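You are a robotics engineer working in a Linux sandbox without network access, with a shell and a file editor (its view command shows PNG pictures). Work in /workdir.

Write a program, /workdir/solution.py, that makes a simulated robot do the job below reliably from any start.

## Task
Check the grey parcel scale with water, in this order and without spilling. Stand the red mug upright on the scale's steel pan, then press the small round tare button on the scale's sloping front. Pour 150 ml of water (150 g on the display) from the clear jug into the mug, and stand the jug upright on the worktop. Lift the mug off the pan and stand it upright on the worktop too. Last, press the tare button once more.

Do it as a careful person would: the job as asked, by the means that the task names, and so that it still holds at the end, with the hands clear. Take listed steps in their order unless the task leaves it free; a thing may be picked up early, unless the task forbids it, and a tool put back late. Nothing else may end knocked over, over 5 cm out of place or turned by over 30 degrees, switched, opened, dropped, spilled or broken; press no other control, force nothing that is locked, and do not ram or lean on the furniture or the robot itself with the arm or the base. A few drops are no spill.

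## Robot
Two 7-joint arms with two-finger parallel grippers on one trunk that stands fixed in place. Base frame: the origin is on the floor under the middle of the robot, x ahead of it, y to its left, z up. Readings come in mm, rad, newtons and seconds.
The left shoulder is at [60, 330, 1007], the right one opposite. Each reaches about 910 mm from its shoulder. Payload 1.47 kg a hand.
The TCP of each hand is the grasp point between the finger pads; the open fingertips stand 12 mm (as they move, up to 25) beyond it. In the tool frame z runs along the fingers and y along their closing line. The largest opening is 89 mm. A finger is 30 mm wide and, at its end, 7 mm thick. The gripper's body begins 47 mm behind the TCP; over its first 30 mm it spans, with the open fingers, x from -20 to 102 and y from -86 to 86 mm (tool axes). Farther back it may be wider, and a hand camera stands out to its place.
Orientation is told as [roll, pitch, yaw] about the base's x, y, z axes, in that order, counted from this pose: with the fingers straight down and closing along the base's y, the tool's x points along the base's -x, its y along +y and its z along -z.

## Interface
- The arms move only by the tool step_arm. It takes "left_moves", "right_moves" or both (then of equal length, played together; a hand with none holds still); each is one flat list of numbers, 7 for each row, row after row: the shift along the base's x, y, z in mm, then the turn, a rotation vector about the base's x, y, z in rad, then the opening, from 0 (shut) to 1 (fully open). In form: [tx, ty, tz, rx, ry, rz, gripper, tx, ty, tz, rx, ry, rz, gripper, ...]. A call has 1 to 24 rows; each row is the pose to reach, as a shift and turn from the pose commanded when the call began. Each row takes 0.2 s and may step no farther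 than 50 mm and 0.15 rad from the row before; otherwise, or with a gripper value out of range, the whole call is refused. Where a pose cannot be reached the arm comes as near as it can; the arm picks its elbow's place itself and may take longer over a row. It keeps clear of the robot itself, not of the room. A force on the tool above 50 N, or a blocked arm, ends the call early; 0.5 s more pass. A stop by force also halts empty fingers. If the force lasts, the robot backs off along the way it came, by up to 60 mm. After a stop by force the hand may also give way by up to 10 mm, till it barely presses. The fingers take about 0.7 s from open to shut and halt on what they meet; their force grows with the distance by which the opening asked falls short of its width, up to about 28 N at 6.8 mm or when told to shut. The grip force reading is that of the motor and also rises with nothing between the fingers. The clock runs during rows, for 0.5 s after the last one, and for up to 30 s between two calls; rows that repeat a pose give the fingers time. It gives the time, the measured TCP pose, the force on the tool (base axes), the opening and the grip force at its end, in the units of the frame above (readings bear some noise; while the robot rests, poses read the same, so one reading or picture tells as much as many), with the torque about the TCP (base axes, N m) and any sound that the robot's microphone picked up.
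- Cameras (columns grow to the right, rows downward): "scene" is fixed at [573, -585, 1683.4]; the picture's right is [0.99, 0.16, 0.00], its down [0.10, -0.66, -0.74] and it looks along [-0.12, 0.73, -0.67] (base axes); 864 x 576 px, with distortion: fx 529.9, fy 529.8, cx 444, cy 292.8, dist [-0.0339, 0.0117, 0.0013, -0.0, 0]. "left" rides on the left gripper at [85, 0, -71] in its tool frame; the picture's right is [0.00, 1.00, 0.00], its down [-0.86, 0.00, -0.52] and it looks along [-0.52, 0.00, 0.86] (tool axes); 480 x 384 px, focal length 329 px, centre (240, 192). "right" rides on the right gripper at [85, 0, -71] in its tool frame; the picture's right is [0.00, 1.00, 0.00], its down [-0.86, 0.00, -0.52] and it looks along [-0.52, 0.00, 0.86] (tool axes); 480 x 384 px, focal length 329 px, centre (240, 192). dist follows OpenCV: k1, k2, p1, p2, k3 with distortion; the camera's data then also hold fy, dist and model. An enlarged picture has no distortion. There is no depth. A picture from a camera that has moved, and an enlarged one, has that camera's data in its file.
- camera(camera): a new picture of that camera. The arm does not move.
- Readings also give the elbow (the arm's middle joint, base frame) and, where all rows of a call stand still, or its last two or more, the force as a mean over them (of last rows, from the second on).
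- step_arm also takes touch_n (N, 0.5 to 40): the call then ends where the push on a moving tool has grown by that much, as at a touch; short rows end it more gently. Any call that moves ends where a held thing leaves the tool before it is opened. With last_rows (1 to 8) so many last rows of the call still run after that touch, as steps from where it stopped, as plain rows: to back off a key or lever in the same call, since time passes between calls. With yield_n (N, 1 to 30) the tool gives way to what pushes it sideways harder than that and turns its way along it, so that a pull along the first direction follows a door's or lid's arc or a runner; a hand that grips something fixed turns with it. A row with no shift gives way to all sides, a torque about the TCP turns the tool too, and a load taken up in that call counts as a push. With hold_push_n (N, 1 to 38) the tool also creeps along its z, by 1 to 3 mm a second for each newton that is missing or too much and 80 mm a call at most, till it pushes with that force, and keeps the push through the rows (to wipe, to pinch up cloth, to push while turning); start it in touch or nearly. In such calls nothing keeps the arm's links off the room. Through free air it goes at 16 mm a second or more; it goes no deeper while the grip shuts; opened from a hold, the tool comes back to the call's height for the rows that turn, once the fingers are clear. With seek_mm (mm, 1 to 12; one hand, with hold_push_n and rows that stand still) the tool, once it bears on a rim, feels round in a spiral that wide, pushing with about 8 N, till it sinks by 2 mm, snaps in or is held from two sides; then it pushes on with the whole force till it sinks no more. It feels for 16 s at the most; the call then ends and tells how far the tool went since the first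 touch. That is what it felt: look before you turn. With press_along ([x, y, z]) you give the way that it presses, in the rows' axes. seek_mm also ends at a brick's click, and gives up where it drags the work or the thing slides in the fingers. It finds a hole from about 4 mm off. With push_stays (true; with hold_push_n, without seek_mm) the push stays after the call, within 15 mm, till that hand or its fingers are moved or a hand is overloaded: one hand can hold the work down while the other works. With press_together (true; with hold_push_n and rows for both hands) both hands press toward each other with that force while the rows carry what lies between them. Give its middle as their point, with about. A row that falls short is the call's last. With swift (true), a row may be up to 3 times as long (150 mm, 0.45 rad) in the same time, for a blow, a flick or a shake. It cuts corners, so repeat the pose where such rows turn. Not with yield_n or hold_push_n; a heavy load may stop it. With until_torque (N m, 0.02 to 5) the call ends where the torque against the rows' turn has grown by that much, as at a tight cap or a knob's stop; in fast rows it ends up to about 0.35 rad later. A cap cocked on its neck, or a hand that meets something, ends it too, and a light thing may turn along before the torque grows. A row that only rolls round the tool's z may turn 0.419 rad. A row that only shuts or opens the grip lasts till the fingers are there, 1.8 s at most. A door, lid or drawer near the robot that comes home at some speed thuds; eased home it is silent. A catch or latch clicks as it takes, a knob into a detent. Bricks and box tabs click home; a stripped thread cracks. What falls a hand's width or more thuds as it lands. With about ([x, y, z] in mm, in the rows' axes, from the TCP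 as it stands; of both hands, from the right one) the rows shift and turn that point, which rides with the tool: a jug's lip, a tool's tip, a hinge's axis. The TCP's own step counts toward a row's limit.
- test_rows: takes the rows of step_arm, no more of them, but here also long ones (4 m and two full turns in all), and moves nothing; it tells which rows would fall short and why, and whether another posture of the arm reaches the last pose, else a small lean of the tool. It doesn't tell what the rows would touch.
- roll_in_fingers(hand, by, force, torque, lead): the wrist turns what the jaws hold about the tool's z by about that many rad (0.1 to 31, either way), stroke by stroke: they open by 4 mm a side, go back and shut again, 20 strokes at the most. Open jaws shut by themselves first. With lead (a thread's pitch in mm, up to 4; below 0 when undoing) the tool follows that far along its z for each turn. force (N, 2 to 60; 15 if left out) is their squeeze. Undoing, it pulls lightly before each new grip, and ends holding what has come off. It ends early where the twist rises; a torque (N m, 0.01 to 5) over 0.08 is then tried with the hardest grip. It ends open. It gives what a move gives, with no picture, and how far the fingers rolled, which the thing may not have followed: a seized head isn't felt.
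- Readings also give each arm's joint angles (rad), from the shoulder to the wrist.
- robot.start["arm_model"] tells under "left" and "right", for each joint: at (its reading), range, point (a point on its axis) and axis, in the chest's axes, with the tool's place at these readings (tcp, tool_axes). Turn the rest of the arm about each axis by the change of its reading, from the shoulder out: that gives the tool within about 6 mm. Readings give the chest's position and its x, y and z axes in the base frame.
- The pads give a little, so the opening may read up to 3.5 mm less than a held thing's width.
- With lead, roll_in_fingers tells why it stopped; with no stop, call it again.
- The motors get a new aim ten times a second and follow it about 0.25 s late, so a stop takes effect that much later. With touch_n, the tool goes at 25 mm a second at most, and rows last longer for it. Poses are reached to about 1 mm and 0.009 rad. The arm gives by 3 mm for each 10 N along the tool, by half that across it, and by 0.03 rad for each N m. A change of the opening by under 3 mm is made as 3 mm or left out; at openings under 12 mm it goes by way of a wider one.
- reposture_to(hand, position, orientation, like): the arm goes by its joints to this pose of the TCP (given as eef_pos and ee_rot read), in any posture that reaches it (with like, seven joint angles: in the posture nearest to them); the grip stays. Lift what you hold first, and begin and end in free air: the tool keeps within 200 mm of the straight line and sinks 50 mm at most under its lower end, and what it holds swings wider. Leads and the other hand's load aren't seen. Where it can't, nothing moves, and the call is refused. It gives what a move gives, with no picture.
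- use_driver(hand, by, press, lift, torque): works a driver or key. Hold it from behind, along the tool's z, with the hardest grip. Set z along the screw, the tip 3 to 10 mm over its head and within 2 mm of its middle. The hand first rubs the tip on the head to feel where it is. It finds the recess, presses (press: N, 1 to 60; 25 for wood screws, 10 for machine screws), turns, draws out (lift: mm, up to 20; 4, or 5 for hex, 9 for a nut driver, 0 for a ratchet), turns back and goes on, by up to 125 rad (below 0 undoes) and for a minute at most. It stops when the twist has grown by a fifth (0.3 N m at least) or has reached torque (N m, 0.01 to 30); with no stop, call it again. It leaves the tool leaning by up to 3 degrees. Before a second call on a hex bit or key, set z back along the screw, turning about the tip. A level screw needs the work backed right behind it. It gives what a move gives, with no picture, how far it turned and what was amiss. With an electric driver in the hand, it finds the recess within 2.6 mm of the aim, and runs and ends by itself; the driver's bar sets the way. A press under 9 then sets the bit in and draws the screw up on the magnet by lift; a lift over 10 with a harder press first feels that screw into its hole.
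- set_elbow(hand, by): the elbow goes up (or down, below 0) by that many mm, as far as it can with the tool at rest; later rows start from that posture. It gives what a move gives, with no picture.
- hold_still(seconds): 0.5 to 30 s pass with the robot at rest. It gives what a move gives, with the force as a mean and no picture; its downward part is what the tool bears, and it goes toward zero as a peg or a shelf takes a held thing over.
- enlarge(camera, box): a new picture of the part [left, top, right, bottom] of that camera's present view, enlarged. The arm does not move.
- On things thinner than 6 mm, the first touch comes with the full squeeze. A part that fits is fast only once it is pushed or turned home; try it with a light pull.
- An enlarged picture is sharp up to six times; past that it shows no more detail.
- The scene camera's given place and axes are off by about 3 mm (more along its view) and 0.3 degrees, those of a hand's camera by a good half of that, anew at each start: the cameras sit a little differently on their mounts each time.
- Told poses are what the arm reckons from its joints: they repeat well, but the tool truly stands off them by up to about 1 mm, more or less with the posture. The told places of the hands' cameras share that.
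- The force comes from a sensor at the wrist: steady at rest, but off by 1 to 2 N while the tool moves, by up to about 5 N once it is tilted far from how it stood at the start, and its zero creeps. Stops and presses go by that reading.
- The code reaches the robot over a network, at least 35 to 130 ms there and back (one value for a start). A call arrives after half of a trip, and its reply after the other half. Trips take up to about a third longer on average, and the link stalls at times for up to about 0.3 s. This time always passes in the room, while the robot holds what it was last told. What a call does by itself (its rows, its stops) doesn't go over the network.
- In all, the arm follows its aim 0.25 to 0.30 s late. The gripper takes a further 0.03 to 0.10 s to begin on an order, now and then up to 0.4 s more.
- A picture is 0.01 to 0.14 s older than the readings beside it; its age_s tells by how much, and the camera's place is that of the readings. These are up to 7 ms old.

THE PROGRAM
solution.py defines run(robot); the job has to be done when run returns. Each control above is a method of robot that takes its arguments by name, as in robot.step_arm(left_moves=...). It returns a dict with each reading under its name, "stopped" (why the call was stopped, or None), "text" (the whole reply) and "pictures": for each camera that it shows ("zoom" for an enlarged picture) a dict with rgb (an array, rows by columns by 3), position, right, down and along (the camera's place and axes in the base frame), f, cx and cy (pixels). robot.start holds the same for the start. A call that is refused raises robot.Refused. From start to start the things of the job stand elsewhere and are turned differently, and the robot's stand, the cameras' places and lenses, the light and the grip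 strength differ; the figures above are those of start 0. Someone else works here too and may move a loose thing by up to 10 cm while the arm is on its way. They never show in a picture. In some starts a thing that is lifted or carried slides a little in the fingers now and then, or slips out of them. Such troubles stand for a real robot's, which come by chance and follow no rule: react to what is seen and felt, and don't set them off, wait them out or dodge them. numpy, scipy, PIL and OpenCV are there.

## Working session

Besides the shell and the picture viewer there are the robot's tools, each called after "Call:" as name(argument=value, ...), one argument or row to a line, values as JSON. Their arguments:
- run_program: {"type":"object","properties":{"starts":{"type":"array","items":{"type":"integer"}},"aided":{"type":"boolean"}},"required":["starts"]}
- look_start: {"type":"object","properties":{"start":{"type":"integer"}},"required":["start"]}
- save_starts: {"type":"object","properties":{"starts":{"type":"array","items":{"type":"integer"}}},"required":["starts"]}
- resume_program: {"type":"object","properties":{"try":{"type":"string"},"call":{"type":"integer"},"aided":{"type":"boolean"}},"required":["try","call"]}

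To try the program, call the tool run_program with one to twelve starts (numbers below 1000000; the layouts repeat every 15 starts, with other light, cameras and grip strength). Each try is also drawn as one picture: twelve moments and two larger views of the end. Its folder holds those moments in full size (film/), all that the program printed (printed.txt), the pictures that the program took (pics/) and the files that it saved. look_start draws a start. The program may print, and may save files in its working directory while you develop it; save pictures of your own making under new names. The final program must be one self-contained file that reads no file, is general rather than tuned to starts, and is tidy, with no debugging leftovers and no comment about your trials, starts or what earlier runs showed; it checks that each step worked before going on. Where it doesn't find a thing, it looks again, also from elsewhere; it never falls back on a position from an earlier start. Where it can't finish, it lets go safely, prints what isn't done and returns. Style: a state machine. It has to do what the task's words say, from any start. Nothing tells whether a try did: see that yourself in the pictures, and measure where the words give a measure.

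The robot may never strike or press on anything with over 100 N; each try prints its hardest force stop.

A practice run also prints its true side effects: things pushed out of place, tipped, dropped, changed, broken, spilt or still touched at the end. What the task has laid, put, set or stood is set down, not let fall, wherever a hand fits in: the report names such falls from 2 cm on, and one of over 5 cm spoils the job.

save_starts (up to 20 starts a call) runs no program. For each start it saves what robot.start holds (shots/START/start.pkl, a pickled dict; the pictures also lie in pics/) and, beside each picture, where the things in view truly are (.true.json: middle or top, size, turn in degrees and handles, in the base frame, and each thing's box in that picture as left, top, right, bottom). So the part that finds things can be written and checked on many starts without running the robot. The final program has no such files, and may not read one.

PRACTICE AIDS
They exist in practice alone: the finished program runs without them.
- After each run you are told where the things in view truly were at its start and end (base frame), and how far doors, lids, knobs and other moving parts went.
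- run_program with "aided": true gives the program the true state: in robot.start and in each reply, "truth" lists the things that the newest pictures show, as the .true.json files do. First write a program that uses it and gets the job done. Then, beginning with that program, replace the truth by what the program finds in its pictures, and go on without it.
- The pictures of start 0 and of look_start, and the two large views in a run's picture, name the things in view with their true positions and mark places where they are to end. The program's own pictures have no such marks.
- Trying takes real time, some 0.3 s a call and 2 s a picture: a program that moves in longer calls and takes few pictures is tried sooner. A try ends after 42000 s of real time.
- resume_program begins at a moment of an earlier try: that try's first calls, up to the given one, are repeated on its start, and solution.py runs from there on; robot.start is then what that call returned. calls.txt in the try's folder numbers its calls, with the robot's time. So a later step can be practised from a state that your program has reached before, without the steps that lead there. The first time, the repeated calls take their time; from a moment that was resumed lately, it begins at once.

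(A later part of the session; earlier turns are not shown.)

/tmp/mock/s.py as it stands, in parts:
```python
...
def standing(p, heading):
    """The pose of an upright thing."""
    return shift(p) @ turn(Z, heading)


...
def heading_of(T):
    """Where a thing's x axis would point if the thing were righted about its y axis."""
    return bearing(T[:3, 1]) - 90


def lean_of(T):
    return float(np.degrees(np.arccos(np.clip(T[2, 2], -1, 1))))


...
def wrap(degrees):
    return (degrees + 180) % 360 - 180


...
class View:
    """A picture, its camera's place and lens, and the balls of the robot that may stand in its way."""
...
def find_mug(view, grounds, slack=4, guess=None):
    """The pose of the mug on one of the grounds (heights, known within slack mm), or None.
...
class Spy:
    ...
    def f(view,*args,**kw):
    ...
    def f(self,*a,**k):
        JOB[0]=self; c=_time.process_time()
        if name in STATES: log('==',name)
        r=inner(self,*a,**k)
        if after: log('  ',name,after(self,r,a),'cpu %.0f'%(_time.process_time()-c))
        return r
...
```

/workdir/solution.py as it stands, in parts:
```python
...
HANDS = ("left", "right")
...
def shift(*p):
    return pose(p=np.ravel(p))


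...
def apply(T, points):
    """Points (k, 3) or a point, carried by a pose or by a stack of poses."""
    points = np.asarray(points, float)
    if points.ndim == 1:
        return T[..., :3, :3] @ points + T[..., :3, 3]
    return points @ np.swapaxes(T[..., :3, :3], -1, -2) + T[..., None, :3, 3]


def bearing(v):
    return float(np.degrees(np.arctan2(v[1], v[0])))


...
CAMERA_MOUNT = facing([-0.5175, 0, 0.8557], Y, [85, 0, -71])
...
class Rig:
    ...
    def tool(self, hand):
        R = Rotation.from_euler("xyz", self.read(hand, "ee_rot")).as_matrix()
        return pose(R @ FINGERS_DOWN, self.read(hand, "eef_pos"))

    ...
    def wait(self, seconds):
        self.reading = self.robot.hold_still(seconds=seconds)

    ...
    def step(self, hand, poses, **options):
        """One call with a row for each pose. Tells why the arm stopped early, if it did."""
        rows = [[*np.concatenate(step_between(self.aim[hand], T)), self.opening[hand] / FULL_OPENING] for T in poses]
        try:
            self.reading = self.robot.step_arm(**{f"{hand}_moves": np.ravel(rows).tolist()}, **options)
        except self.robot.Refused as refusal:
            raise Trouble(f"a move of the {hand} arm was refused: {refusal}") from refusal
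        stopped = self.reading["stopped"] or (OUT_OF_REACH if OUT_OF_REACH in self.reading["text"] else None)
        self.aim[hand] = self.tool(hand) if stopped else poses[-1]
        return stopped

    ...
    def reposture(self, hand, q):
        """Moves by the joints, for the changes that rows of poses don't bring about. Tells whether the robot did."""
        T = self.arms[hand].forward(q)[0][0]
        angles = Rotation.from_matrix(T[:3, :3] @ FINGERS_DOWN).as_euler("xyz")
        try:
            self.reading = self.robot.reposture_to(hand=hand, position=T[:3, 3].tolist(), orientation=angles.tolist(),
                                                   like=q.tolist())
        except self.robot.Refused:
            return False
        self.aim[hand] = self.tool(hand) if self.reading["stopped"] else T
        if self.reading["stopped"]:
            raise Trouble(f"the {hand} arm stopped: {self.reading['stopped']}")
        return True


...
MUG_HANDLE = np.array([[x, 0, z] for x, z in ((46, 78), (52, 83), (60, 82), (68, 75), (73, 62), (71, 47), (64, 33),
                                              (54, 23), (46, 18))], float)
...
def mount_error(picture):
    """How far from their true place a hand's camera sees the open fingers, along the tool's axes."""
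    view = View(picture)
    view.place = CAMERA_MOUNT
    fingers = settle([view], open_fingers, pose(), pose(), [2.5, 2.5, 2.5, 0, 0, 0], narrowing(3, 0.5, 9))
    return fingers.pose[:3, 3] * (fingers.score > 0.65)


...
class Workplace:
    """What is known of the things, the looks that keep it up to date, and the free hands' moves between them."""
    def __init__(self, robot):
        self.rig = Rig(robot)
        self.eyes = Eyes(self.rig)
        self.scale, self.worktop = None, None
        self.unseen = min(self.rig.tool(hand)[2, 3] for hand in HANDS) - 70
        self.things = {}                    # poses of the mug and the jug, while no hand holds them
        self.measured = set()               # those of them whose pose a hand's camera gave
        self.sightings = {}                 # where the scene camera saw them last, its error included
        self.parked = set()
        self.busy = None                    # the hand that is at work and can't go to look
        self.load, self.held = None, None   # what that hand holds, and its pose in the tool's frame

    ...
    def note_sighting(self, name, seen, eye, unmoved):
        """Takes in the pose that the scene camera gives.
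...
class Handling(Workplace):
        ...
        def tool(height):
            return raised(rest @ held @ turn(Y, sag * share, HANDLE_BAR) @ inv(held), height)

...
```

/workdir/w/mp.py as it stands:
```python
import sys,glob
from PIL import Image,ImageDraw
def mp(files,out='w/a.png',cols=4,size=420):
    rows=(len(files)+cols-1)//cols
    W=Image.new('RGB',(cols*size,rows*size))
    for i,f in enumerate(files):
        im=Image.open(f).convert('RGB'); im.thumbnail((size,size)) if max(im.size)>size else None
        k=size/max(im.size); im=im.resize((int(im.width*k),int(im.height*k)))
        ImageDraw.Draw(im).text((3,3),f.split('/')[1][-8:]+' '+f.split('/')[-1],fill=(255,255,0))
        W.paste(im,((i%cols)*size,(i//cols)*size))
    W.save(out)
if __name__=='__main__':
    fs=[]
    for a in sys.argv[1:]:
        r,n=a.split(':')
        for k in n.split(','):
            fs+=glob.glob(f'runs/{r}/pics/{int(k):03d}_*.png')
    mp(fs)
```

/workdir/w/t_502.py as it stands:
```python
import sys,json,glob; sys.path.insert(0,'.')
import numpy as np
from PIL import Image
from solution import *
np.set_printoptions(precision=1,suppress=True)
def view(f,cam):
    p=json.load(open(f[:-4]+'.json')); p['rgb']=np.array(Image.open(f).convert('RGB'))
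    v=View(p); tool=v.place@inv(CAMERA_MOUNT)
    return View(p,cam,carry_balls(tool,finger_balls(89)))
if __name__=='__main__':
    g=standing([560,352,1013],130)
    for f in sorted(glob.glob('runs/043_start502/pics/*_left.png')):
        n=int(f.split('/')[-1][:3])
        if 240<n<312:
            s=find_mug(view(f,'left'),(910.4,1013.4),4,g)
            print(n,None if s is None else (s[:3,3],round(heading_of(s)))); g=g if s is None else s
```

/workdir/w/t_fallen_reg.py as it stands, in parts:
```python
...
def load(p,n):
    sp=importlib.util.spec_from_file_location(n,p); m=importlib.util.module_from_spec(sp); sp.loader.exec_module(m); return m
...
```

```bash
cd /workdir; cmp solution.py w/solution_final_046.py && echo same; python3 - <<'E'
import sys,glob; sys.path.insert(0,'w')
from mp import mp
fs=[f for f in sorted(glob.glob('runs/046_start515/pics/*.png')) if int(f.split('/')[-1][:3])>5]
print(' '.join(f.split('/')[-1][:-4] for f in fs)); mp(fs[:21],cols=7,size=260)
E
awk '{print $1,$4}' runs/046_start515/calls.txt | sed 's/step_arm/S/;s/enlarge/z/;s/camera/C/;s/hold_still/H/;s/reposture_to/R/' | tr '\n' ' '
```

```text
same
006_scene 008_right 009_zoom 011_scene 012_scene 016_left 018_left 019_zoom 020_left 021_zoom 025_left 026_zoom 028_left 031_zoom 035_left 036_zoom 038_left 041_zoom 044_left 045_zoom 050_left 051_zoom 053_left 056_zoom 059_left 060_zoom 065_left 066_zoom 068_left 071_zoom 074_left 075_zoom 080_left 081_zoom 083_left 086_zoom 089_left 090_zoom 094_left 095_zoom 097_left 100_zoom 103_left 104_zoom 108_left 109_zoom 111_left 114_zoom
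1 S 2 S 3 C 4 z 5 C 6 S 7 C 8 z 9 C 10 C 11 S 12 S 13 C 14 S 15 C 16 z 17 C 18 z 19 S 20 H 21 C 22 z 23 S 24 C 25 S 26 z 27 S 28 H 29 C 30 z 31 S 32 C 33 S 34 z 35 S 36 S 37 C 38 z 39 S 40 H 41 C 42 z 43 S 44 C 45 S 46 z 47 S 48 S 49 C 50 z 51 S 52 H 53 C 54 z 55 S 56 C 57 S 58 z 59 S 60 S 61 C 62 z 63 S 64 H 65 C 66 z 67 S 68 C 69 S 70 z 71 S 72 S 73 C 74 z 75 S 76 H 77 C 78 z 79 S 80 C 81 S 82 z 83 S 84 S 85 C 86 z 87 S 88 H 89 C 90 z 91 S 92 C 93 S 94 z 95 S 
```

View /workdir/w/a.png

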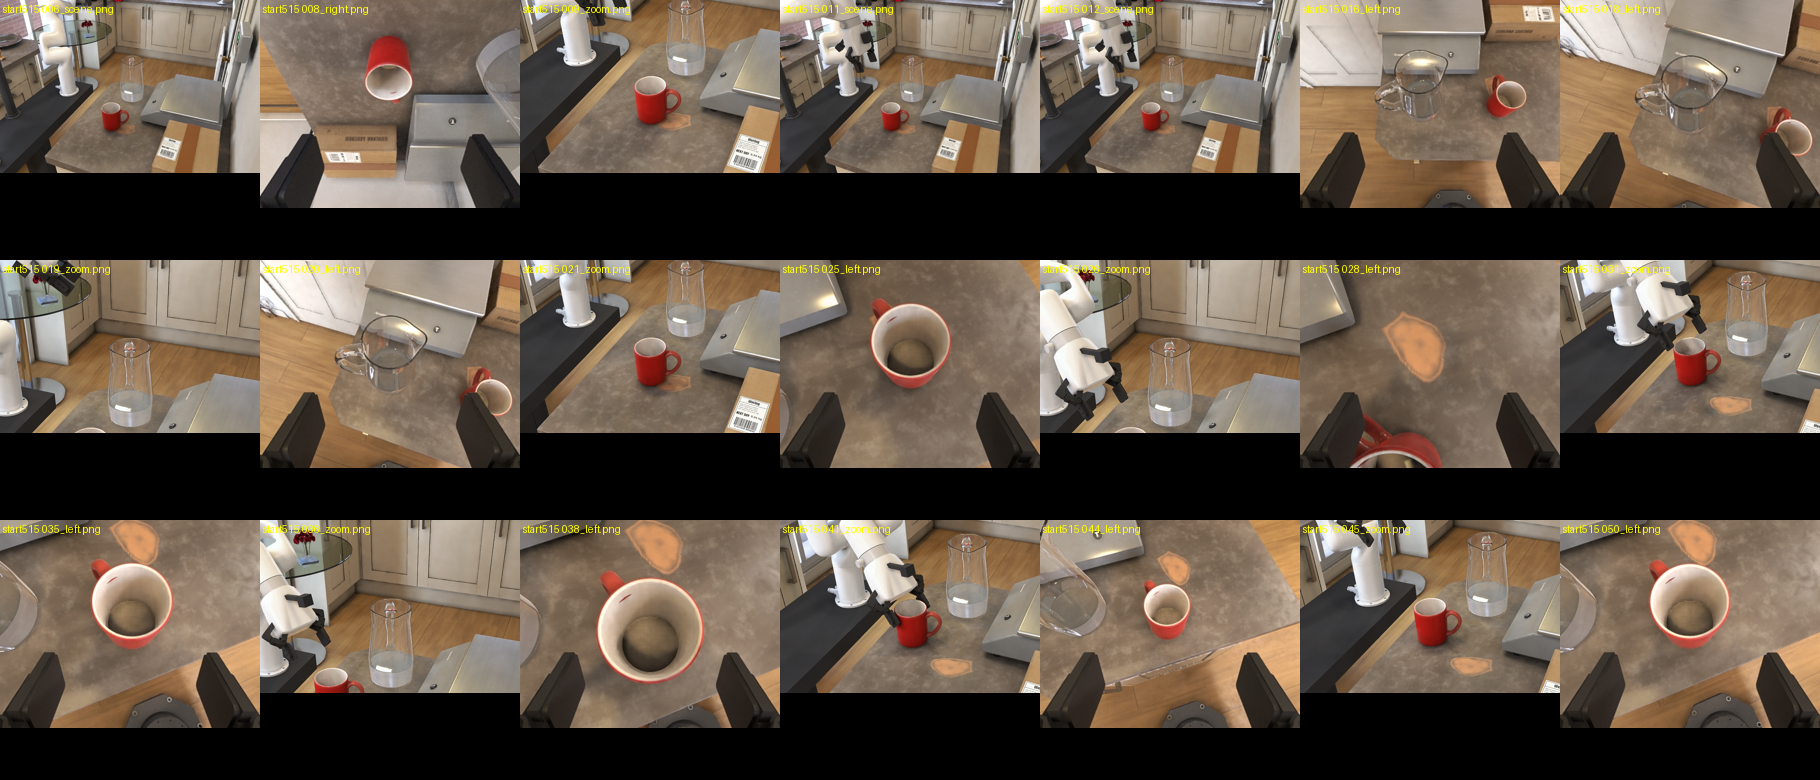

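```bash
cd /workdir; cat > w/t_515.py <<'E'
import sys,glob; sys.path.insert(0,'w'); sys.path.insert(0,'.')
from t_502 import *
def sview(f):
    p=json.load(open(f[:-4]+'.json')); p['rgb']=np.array(Image.open(f).convert('RGB')); return View(p,'scene')
g=standing([565,-51,910],14)
for n in (8,9,21,25,31,35,38,41,44,45,50,53,56,59,60,65,68,71,74,75,80,83,86):
    f=glob.glob(f'runs/046_start515/pics/{n:03d}_*.png')[0]; c=f[:-4].split('_')[-1]
    s=find_mug(sview(f) if c=='zoom' else view(f,c),(910.4,1013.4),4,g)
    print(n,c,None if s is None else (s[:3,3],round(wrap(heading_of(s))),round(lean_of(s)))); g=g if s is None else s
E
python3 w/t_515.py; python3 - <<'E'
import sys,glob; sys.path.insert(0,'/workdir/w')
from mp import mp
fs=sorted(glob.glob('runs/046_start518/pics/*.png')); n=lambda f:int(f.split('/')[-1][:3])
A=[f for f in fs if 18<n(f)<45]; B=[f for f in fs if n(f)>235]
print(' '.join(f.split('/')[-1][:-4] for f in A+B)); mp(A[:7]+B[:14],cols=7,size=260)
E
awk '$1>225{print $1,$2,$4}' runs/046_start518/calls.txt | sed 's/step_arm/S/;s/enlarge/z/;s/camera/C/;s/hold_still/H/;s/reposture_to/R/' | head -36| tr '\n' ';'
```

```text
8 right (array([563.6, -50.6, 911. ]), 14, 0)
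9 zoom (array([564.5, -49.5, 909.6]), 12, 0)
21 zoom (array([564.2, -48.5, 908.9]), 12, 0)
25 left (array([565.6, -51.5, 908.7]), 12, 0)
31 zoom (array([485.9,  10.4, 909.4]), 12, 0)
35 left (array([486.9,   8.1, 911.7]), 16, 0)
38 left (array([487.6,   8.4, 911.6]), 16, 0)
41 zoom (array([485.3,  12.3, 907.6]), 12, 0)
44 left (array([487.6,   7.8, 908.4]), 16, 0)
45 zoom (array([486.3,   9.7, 910.2]), 12, 0)
50 left (array([487.4,   8.3, 911.9]), 16, 0)
53 left (array([487.5,   8.2, 911.7]), 16, 0)
56 zoom (array([485.2,  12.5, 907.5]), 12, 0)
59 left (array([487.6,   7.7, 908.3]), 16, 0)
60 zoom (array([486.1,  10. , 909.9]), 12, 0)
65 left (array([487.3,   8. , 911.7]), 16, 0)
68 left (array([487.5,   8.2, 911.6]), 16, 0)
71 zoom (array([485.3,  12.5, 907.5]), 12, 0)
74 left (array([487.7,   7.9, 908.5]), 16, 0)
75 zoom (array([486.2,   9.8, 910.1]), 12, 0)
80 left (array([487.2,   8.3, 911.9]), 16, 0)
83 left (array([487.5,   8.2, 911.6]), 16, 0)
86 zoom (array([485.4,  12.3, 907.7]), 12, 0)
023_left 024_zoom 026_left 030_left 031_zoom 035_left 036_zoom 038_left 041_left 240_zoom 241_zoom 247_left 248_zoom 250_left 252_left 264_left 265_zoom 270_left 271_zoom 296_left 297_zoom 298_left 299_zoom 305_right 334_right 335_zoom 336_zoom 340_zoom 345_zoom 348_zoom 349_zoom
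226 249.2 S;227 251.2 S;228 252.2 H;229 255.7 S;230 256.8 H;231 258.2 S;232 261.2 S;233 263.0 S;234 265.8 S;235 265.9 C;236 267.9 z;237 272.3 S;238 289.4 S;239 290.5 H;240 290.6 C;241 290.9 z;242 293.6 S;243 296.4 S;244 297.9 S;245 299.7 S;246 300.8 H;247 303.6 S;248 304.4 S;249 305.4 H;250 306.2 S;251 307.1 S;252 307.9 S;253 308.7 S;254 309.5 S;255 310.3 S;256 311.1 S;257 311.9 S;258 312.7 S;259 313.5 S;260 315.1 S;261 316.8 S;
```

View /workdir/w/a.png

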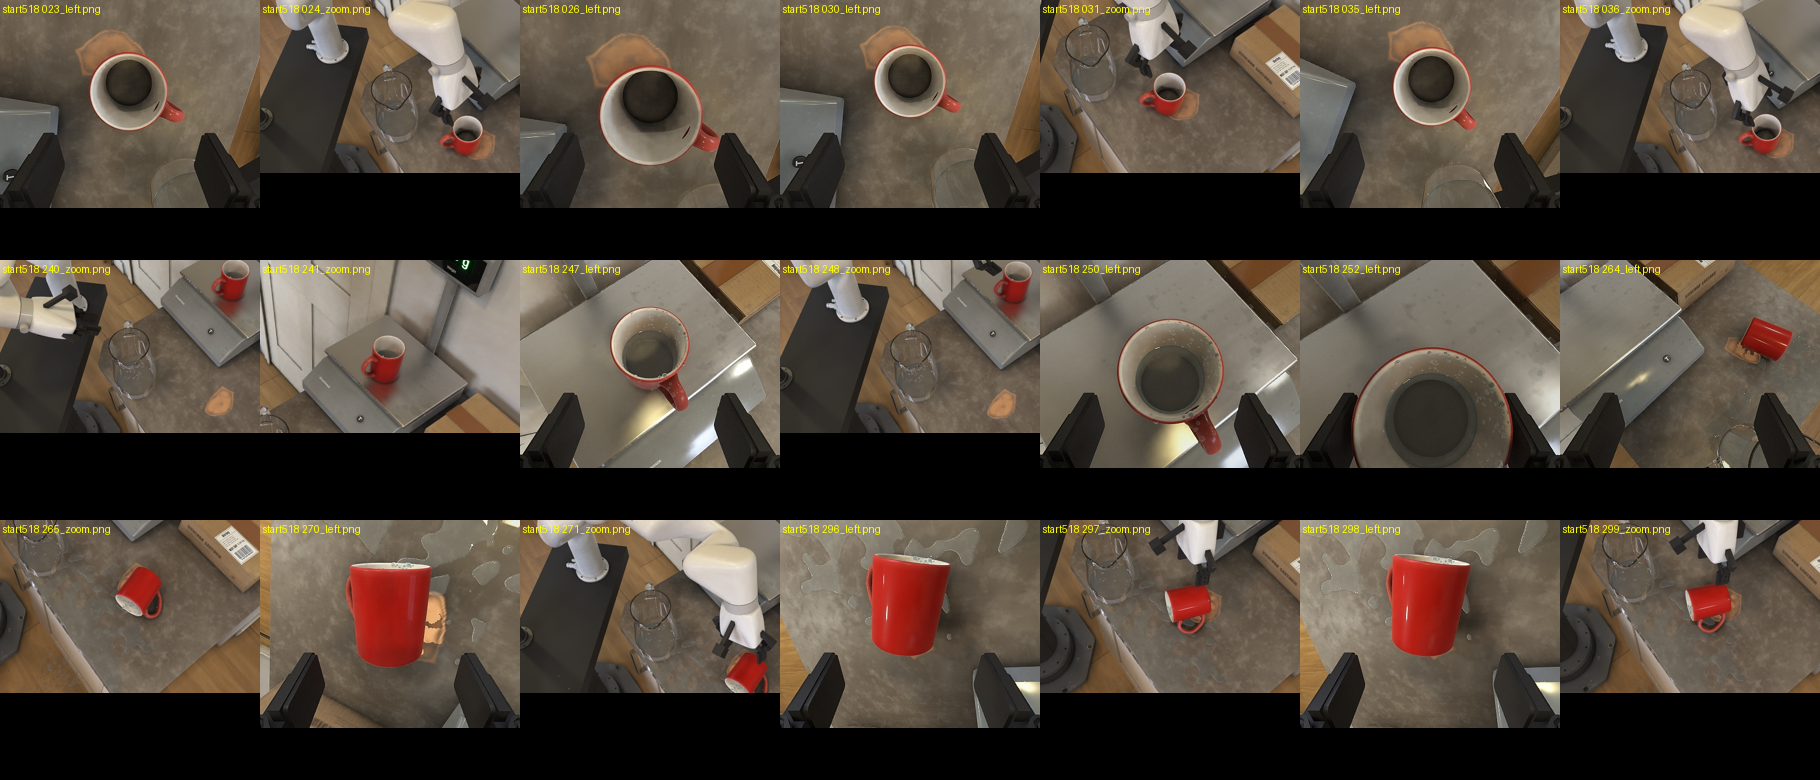

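```bash
cd /workdir; grep -n "def grounded" -A6 solution.py; grep -n "^FINGER_BOX" solution.py; cat > w/t_515b.py <<'E'
import sys,glob,types; sys.path.insert(0,'w'); sys.path.insert(0,'.')
from t_502 import *
def pic(f):
    p=json.load(open(f[:-4]+'.json')); p['rgb']=np.array(Image.open(f).convert('RGB')); return p
def replay(run,seq,g):
    W=Workplace.__new__(Workplace); W.things={'mug':g}; W.measured=set(); W.sightings={}; W.eyes=types.SimpleNamespace(scene_error=np.zeros(3))
    ME={h:mount_error(pic(f'runs/{run}/pics/000_{h}.png')) for h in HANDS}
    for n in seq:
        f=glob.glob(f'runs/{run}/pics/{abs(n):03d}_*.png')[0]; c=f[:-4].split('_')[-1]; before=W.things['mug']; extra=''
        if c=='zoom':
            v=View(pic(f),'scene'); v.place=shift(-W.eyes.scene_error)@v.place
            W.note_sighting('mug',find_mug(v,(910.4,1013.4),4,before),v.eye,n<0)
        else:
            v=view(f,c); tool=v.place@inv(CAMERA_MOUNT); v.place=shift(-tool[:3,:3]@ME[c])@v.place
            W.things['mug']=find_mug(v,(910.4,1013.4),4,before); W.measured={'mug'}
            extra='grasp heading %.0f handle in tool %s'%(wrap(bearing(np.cross(tool[:3,1],Z))-heading_of(W.things['mug'])),apply(inv(tool)@W.things['mug'],MUG_HANDLE[2:5])[:,:2].ravel())
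        print(n,c,W.things['mug'][:3,3],'shift %.1f'%norm((W.things['mug']-before)[:3,3]),'measured' if W.measured else 'SCENE WINS',W.eyes.scene_error,extra)
replay('046_start515',(8,-9,-21,25,31,35,38,41,44,-45,50,53,56,59,-60,65,68,71,74,-75,80,83,86),standing([565,-51,910],14))
replay('046_start518',(23,26,30,35,38),standing([607,-57,910],-154))
E
python3 w/t_515b.py
```

```text
1060:def grounded(thing, mark, eye, ground):
1061-    """The pose, slid along the sight of its point mark till it stands on the ground, which tells its distance best."""
1062-    sight = apply(thing, mark) - eye
1063-    return shift(sight * (ground - thing[2, 3]) / min(sight[2], -norm(sight) / 3)) @ thing
1064-
1065-
1066-def narrowing(first, last, rounds):
152:FINGER_BOX, PALM_BOX = ((-15, 38, -47), (15, 55, 15)), ((-30, -86, -200), (102, 86, -47))
8 right [566.2 -52.2 909.5] shift 1.8 measured [0. 0. 0.] grasp heading -14 handle in tool [ -93.8   10.8  -99.3   12.8 -100.4   14.1]
-9 zoom [566.2 -52.2 909.5] shift 0.0 measured [-1.8  2.8  0. ] 
-21 zoom [566.2 -52.2 909.5] shift 0.0 measured [-1.7  3.   0. ] 
25 left [564.9 -50.8 909.5] shift 1.9 measured [-1.7  3.   0. ] grasp heading 144 handle in tool [ 40.4 -34.9  40.  -39.6  33.7 -42.5]
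31 zoom [487.7   7.3 909.5] shift 96.7 SCENE WINS [-1.7  3.   0. ] 
35 left [486.1   8.8 912.7] shift 3.9 measured [-1.7  3.   0. ] grasp heading 144 handle in tool [ 43.4 -33.4  43.  -38.1  36.7 -40.9]
38 left [486.8   9.1 912.6] shift 0.8 measured [-1.7  3.   0. ] grasp heading 144 handle in tool [ 42.4 -35.4  42.1 -40.   35.7 -42.9]
41 zoom [486.8   9.1 912.6] shift 0.0 measured [ 2.3 -3.1  0. ] 
44 left [486.5   8.5 909.9] shift 2.7 measured [ 2.3 -3.1  0. ] grasp heading 146 handle in tool [-20.2 -39.2 -21.3 -43.7 -28.6 -46.5]
-45 zoom [486.5   8.5 909.9] shift 0.0 measured [-0.4  1.4  0. ] 
50 left [486.7   8.9 912.7] shift 2.8 measured [-0.4  1.4  0. ] grasp heading 142 handle in tool [ 41.3 -37.7  40.8 -42.7  34.3 -45.8]
53 left [486.7   8.9 912.6] shift 0.1 measured [-0.4  1.4  0. ] grasp heading 142 handle in tool [ 39.5 -36.9  38.9 -41.8  32.5 -44.9]
56 zoom [486.7   8.9 912.6] shift 0.0 measured [ 2.3 -3.   0. ] 
59 left [486.5   8.5 909.7] shift 3.0 measured [ 2.3 -3.   0. ] grasp heading 146 handle in tool [-19.9 -39.3 -21.  -43.8 -28.3 -46.6]
-60 zoom [486.5   8.5 909.7] shift 0.0 measured [-0.6  1.8  0. ] 
65 left [486.8   8.7 912.3] shift 2.6 measured [-0.6  1.8  0. ] grasp heading 142 handle in tool [ 41.8 -36.8  41.3 -41.8  34.9 -44.9]
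68 left [486.7   8.9 912.6] shift 0.4 measured [-0.6  1.8  0. ] grasp heading 142 handle in tool [ 39.5 -36.7  39.  -41.7  32.6 -44.8]
71 zoom [486.7   8.9 912.6] shift 0.0 measured [ 2.4 -2.9  0. ] 
74 left [486.6   8.6 909.7] shift 2.9 measured [ 2.4 -2.9  0. ] grasp heading 146 handle in tool [-21.1 -40.2 -22.2 -44.7 -29.6 -47.5]
-75 zoom [486.6   8.6 909.7] shift 0.0 measured [-0.7  1.7  0. ] 
80 left [486.5   8.9 912.6] shift 3.0 measured [-0.7  1.7  0. ] grasp heading 142 handle in tool [ 41.  -36.9  40.5 -41.8  34.1 -44.9]
83 left [486.7   9.  912.6] shift 0.2 measured [-0.7  1.7  0. ] grasp heading 142 handle in tool [ 39.6 -36.6  39.1 -41.5  32.7 -44.6]
86 zoom [486.7   9.  912.6] shift 0.0 measured [ 2.4 -2.9  0. ] 
23 left [605.4 -57.3 909.7] shift 1.6 measured [0. 0. 0.] grasp heading -62 handle in tool [-28.2  51.9 -34.   59.  -40.2  63.4]
26 left [606.1 -57.1 912.2] shift 2.6 measured [0. 0. 0.] grasp heading -62 handle in tool [-23.4  53.4 -29.2  60.4 -35.5  64.8]
30 left [605.5 -56.1 912.4] shift 1.1 measured [0. 0. 0.] grasp heading -60 handle in tool [-26.7  51.8 -32.7  58.7 -39.2  63.1]
35 left [605.4 -56.7 909.7] shift 2.8 measured [0. 0. 0.] grasp heading -44 handle in tool [-37.9  44.2 -45.5  49.8 -52.9  53.4]
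38 left [605.9 -56.1 912.2] shift 2.6 measured [0. 0. 0.] grasp heading -44 handle in tool [-35.8  42.8 -43.4  48.4 -50.8  51.9]
```

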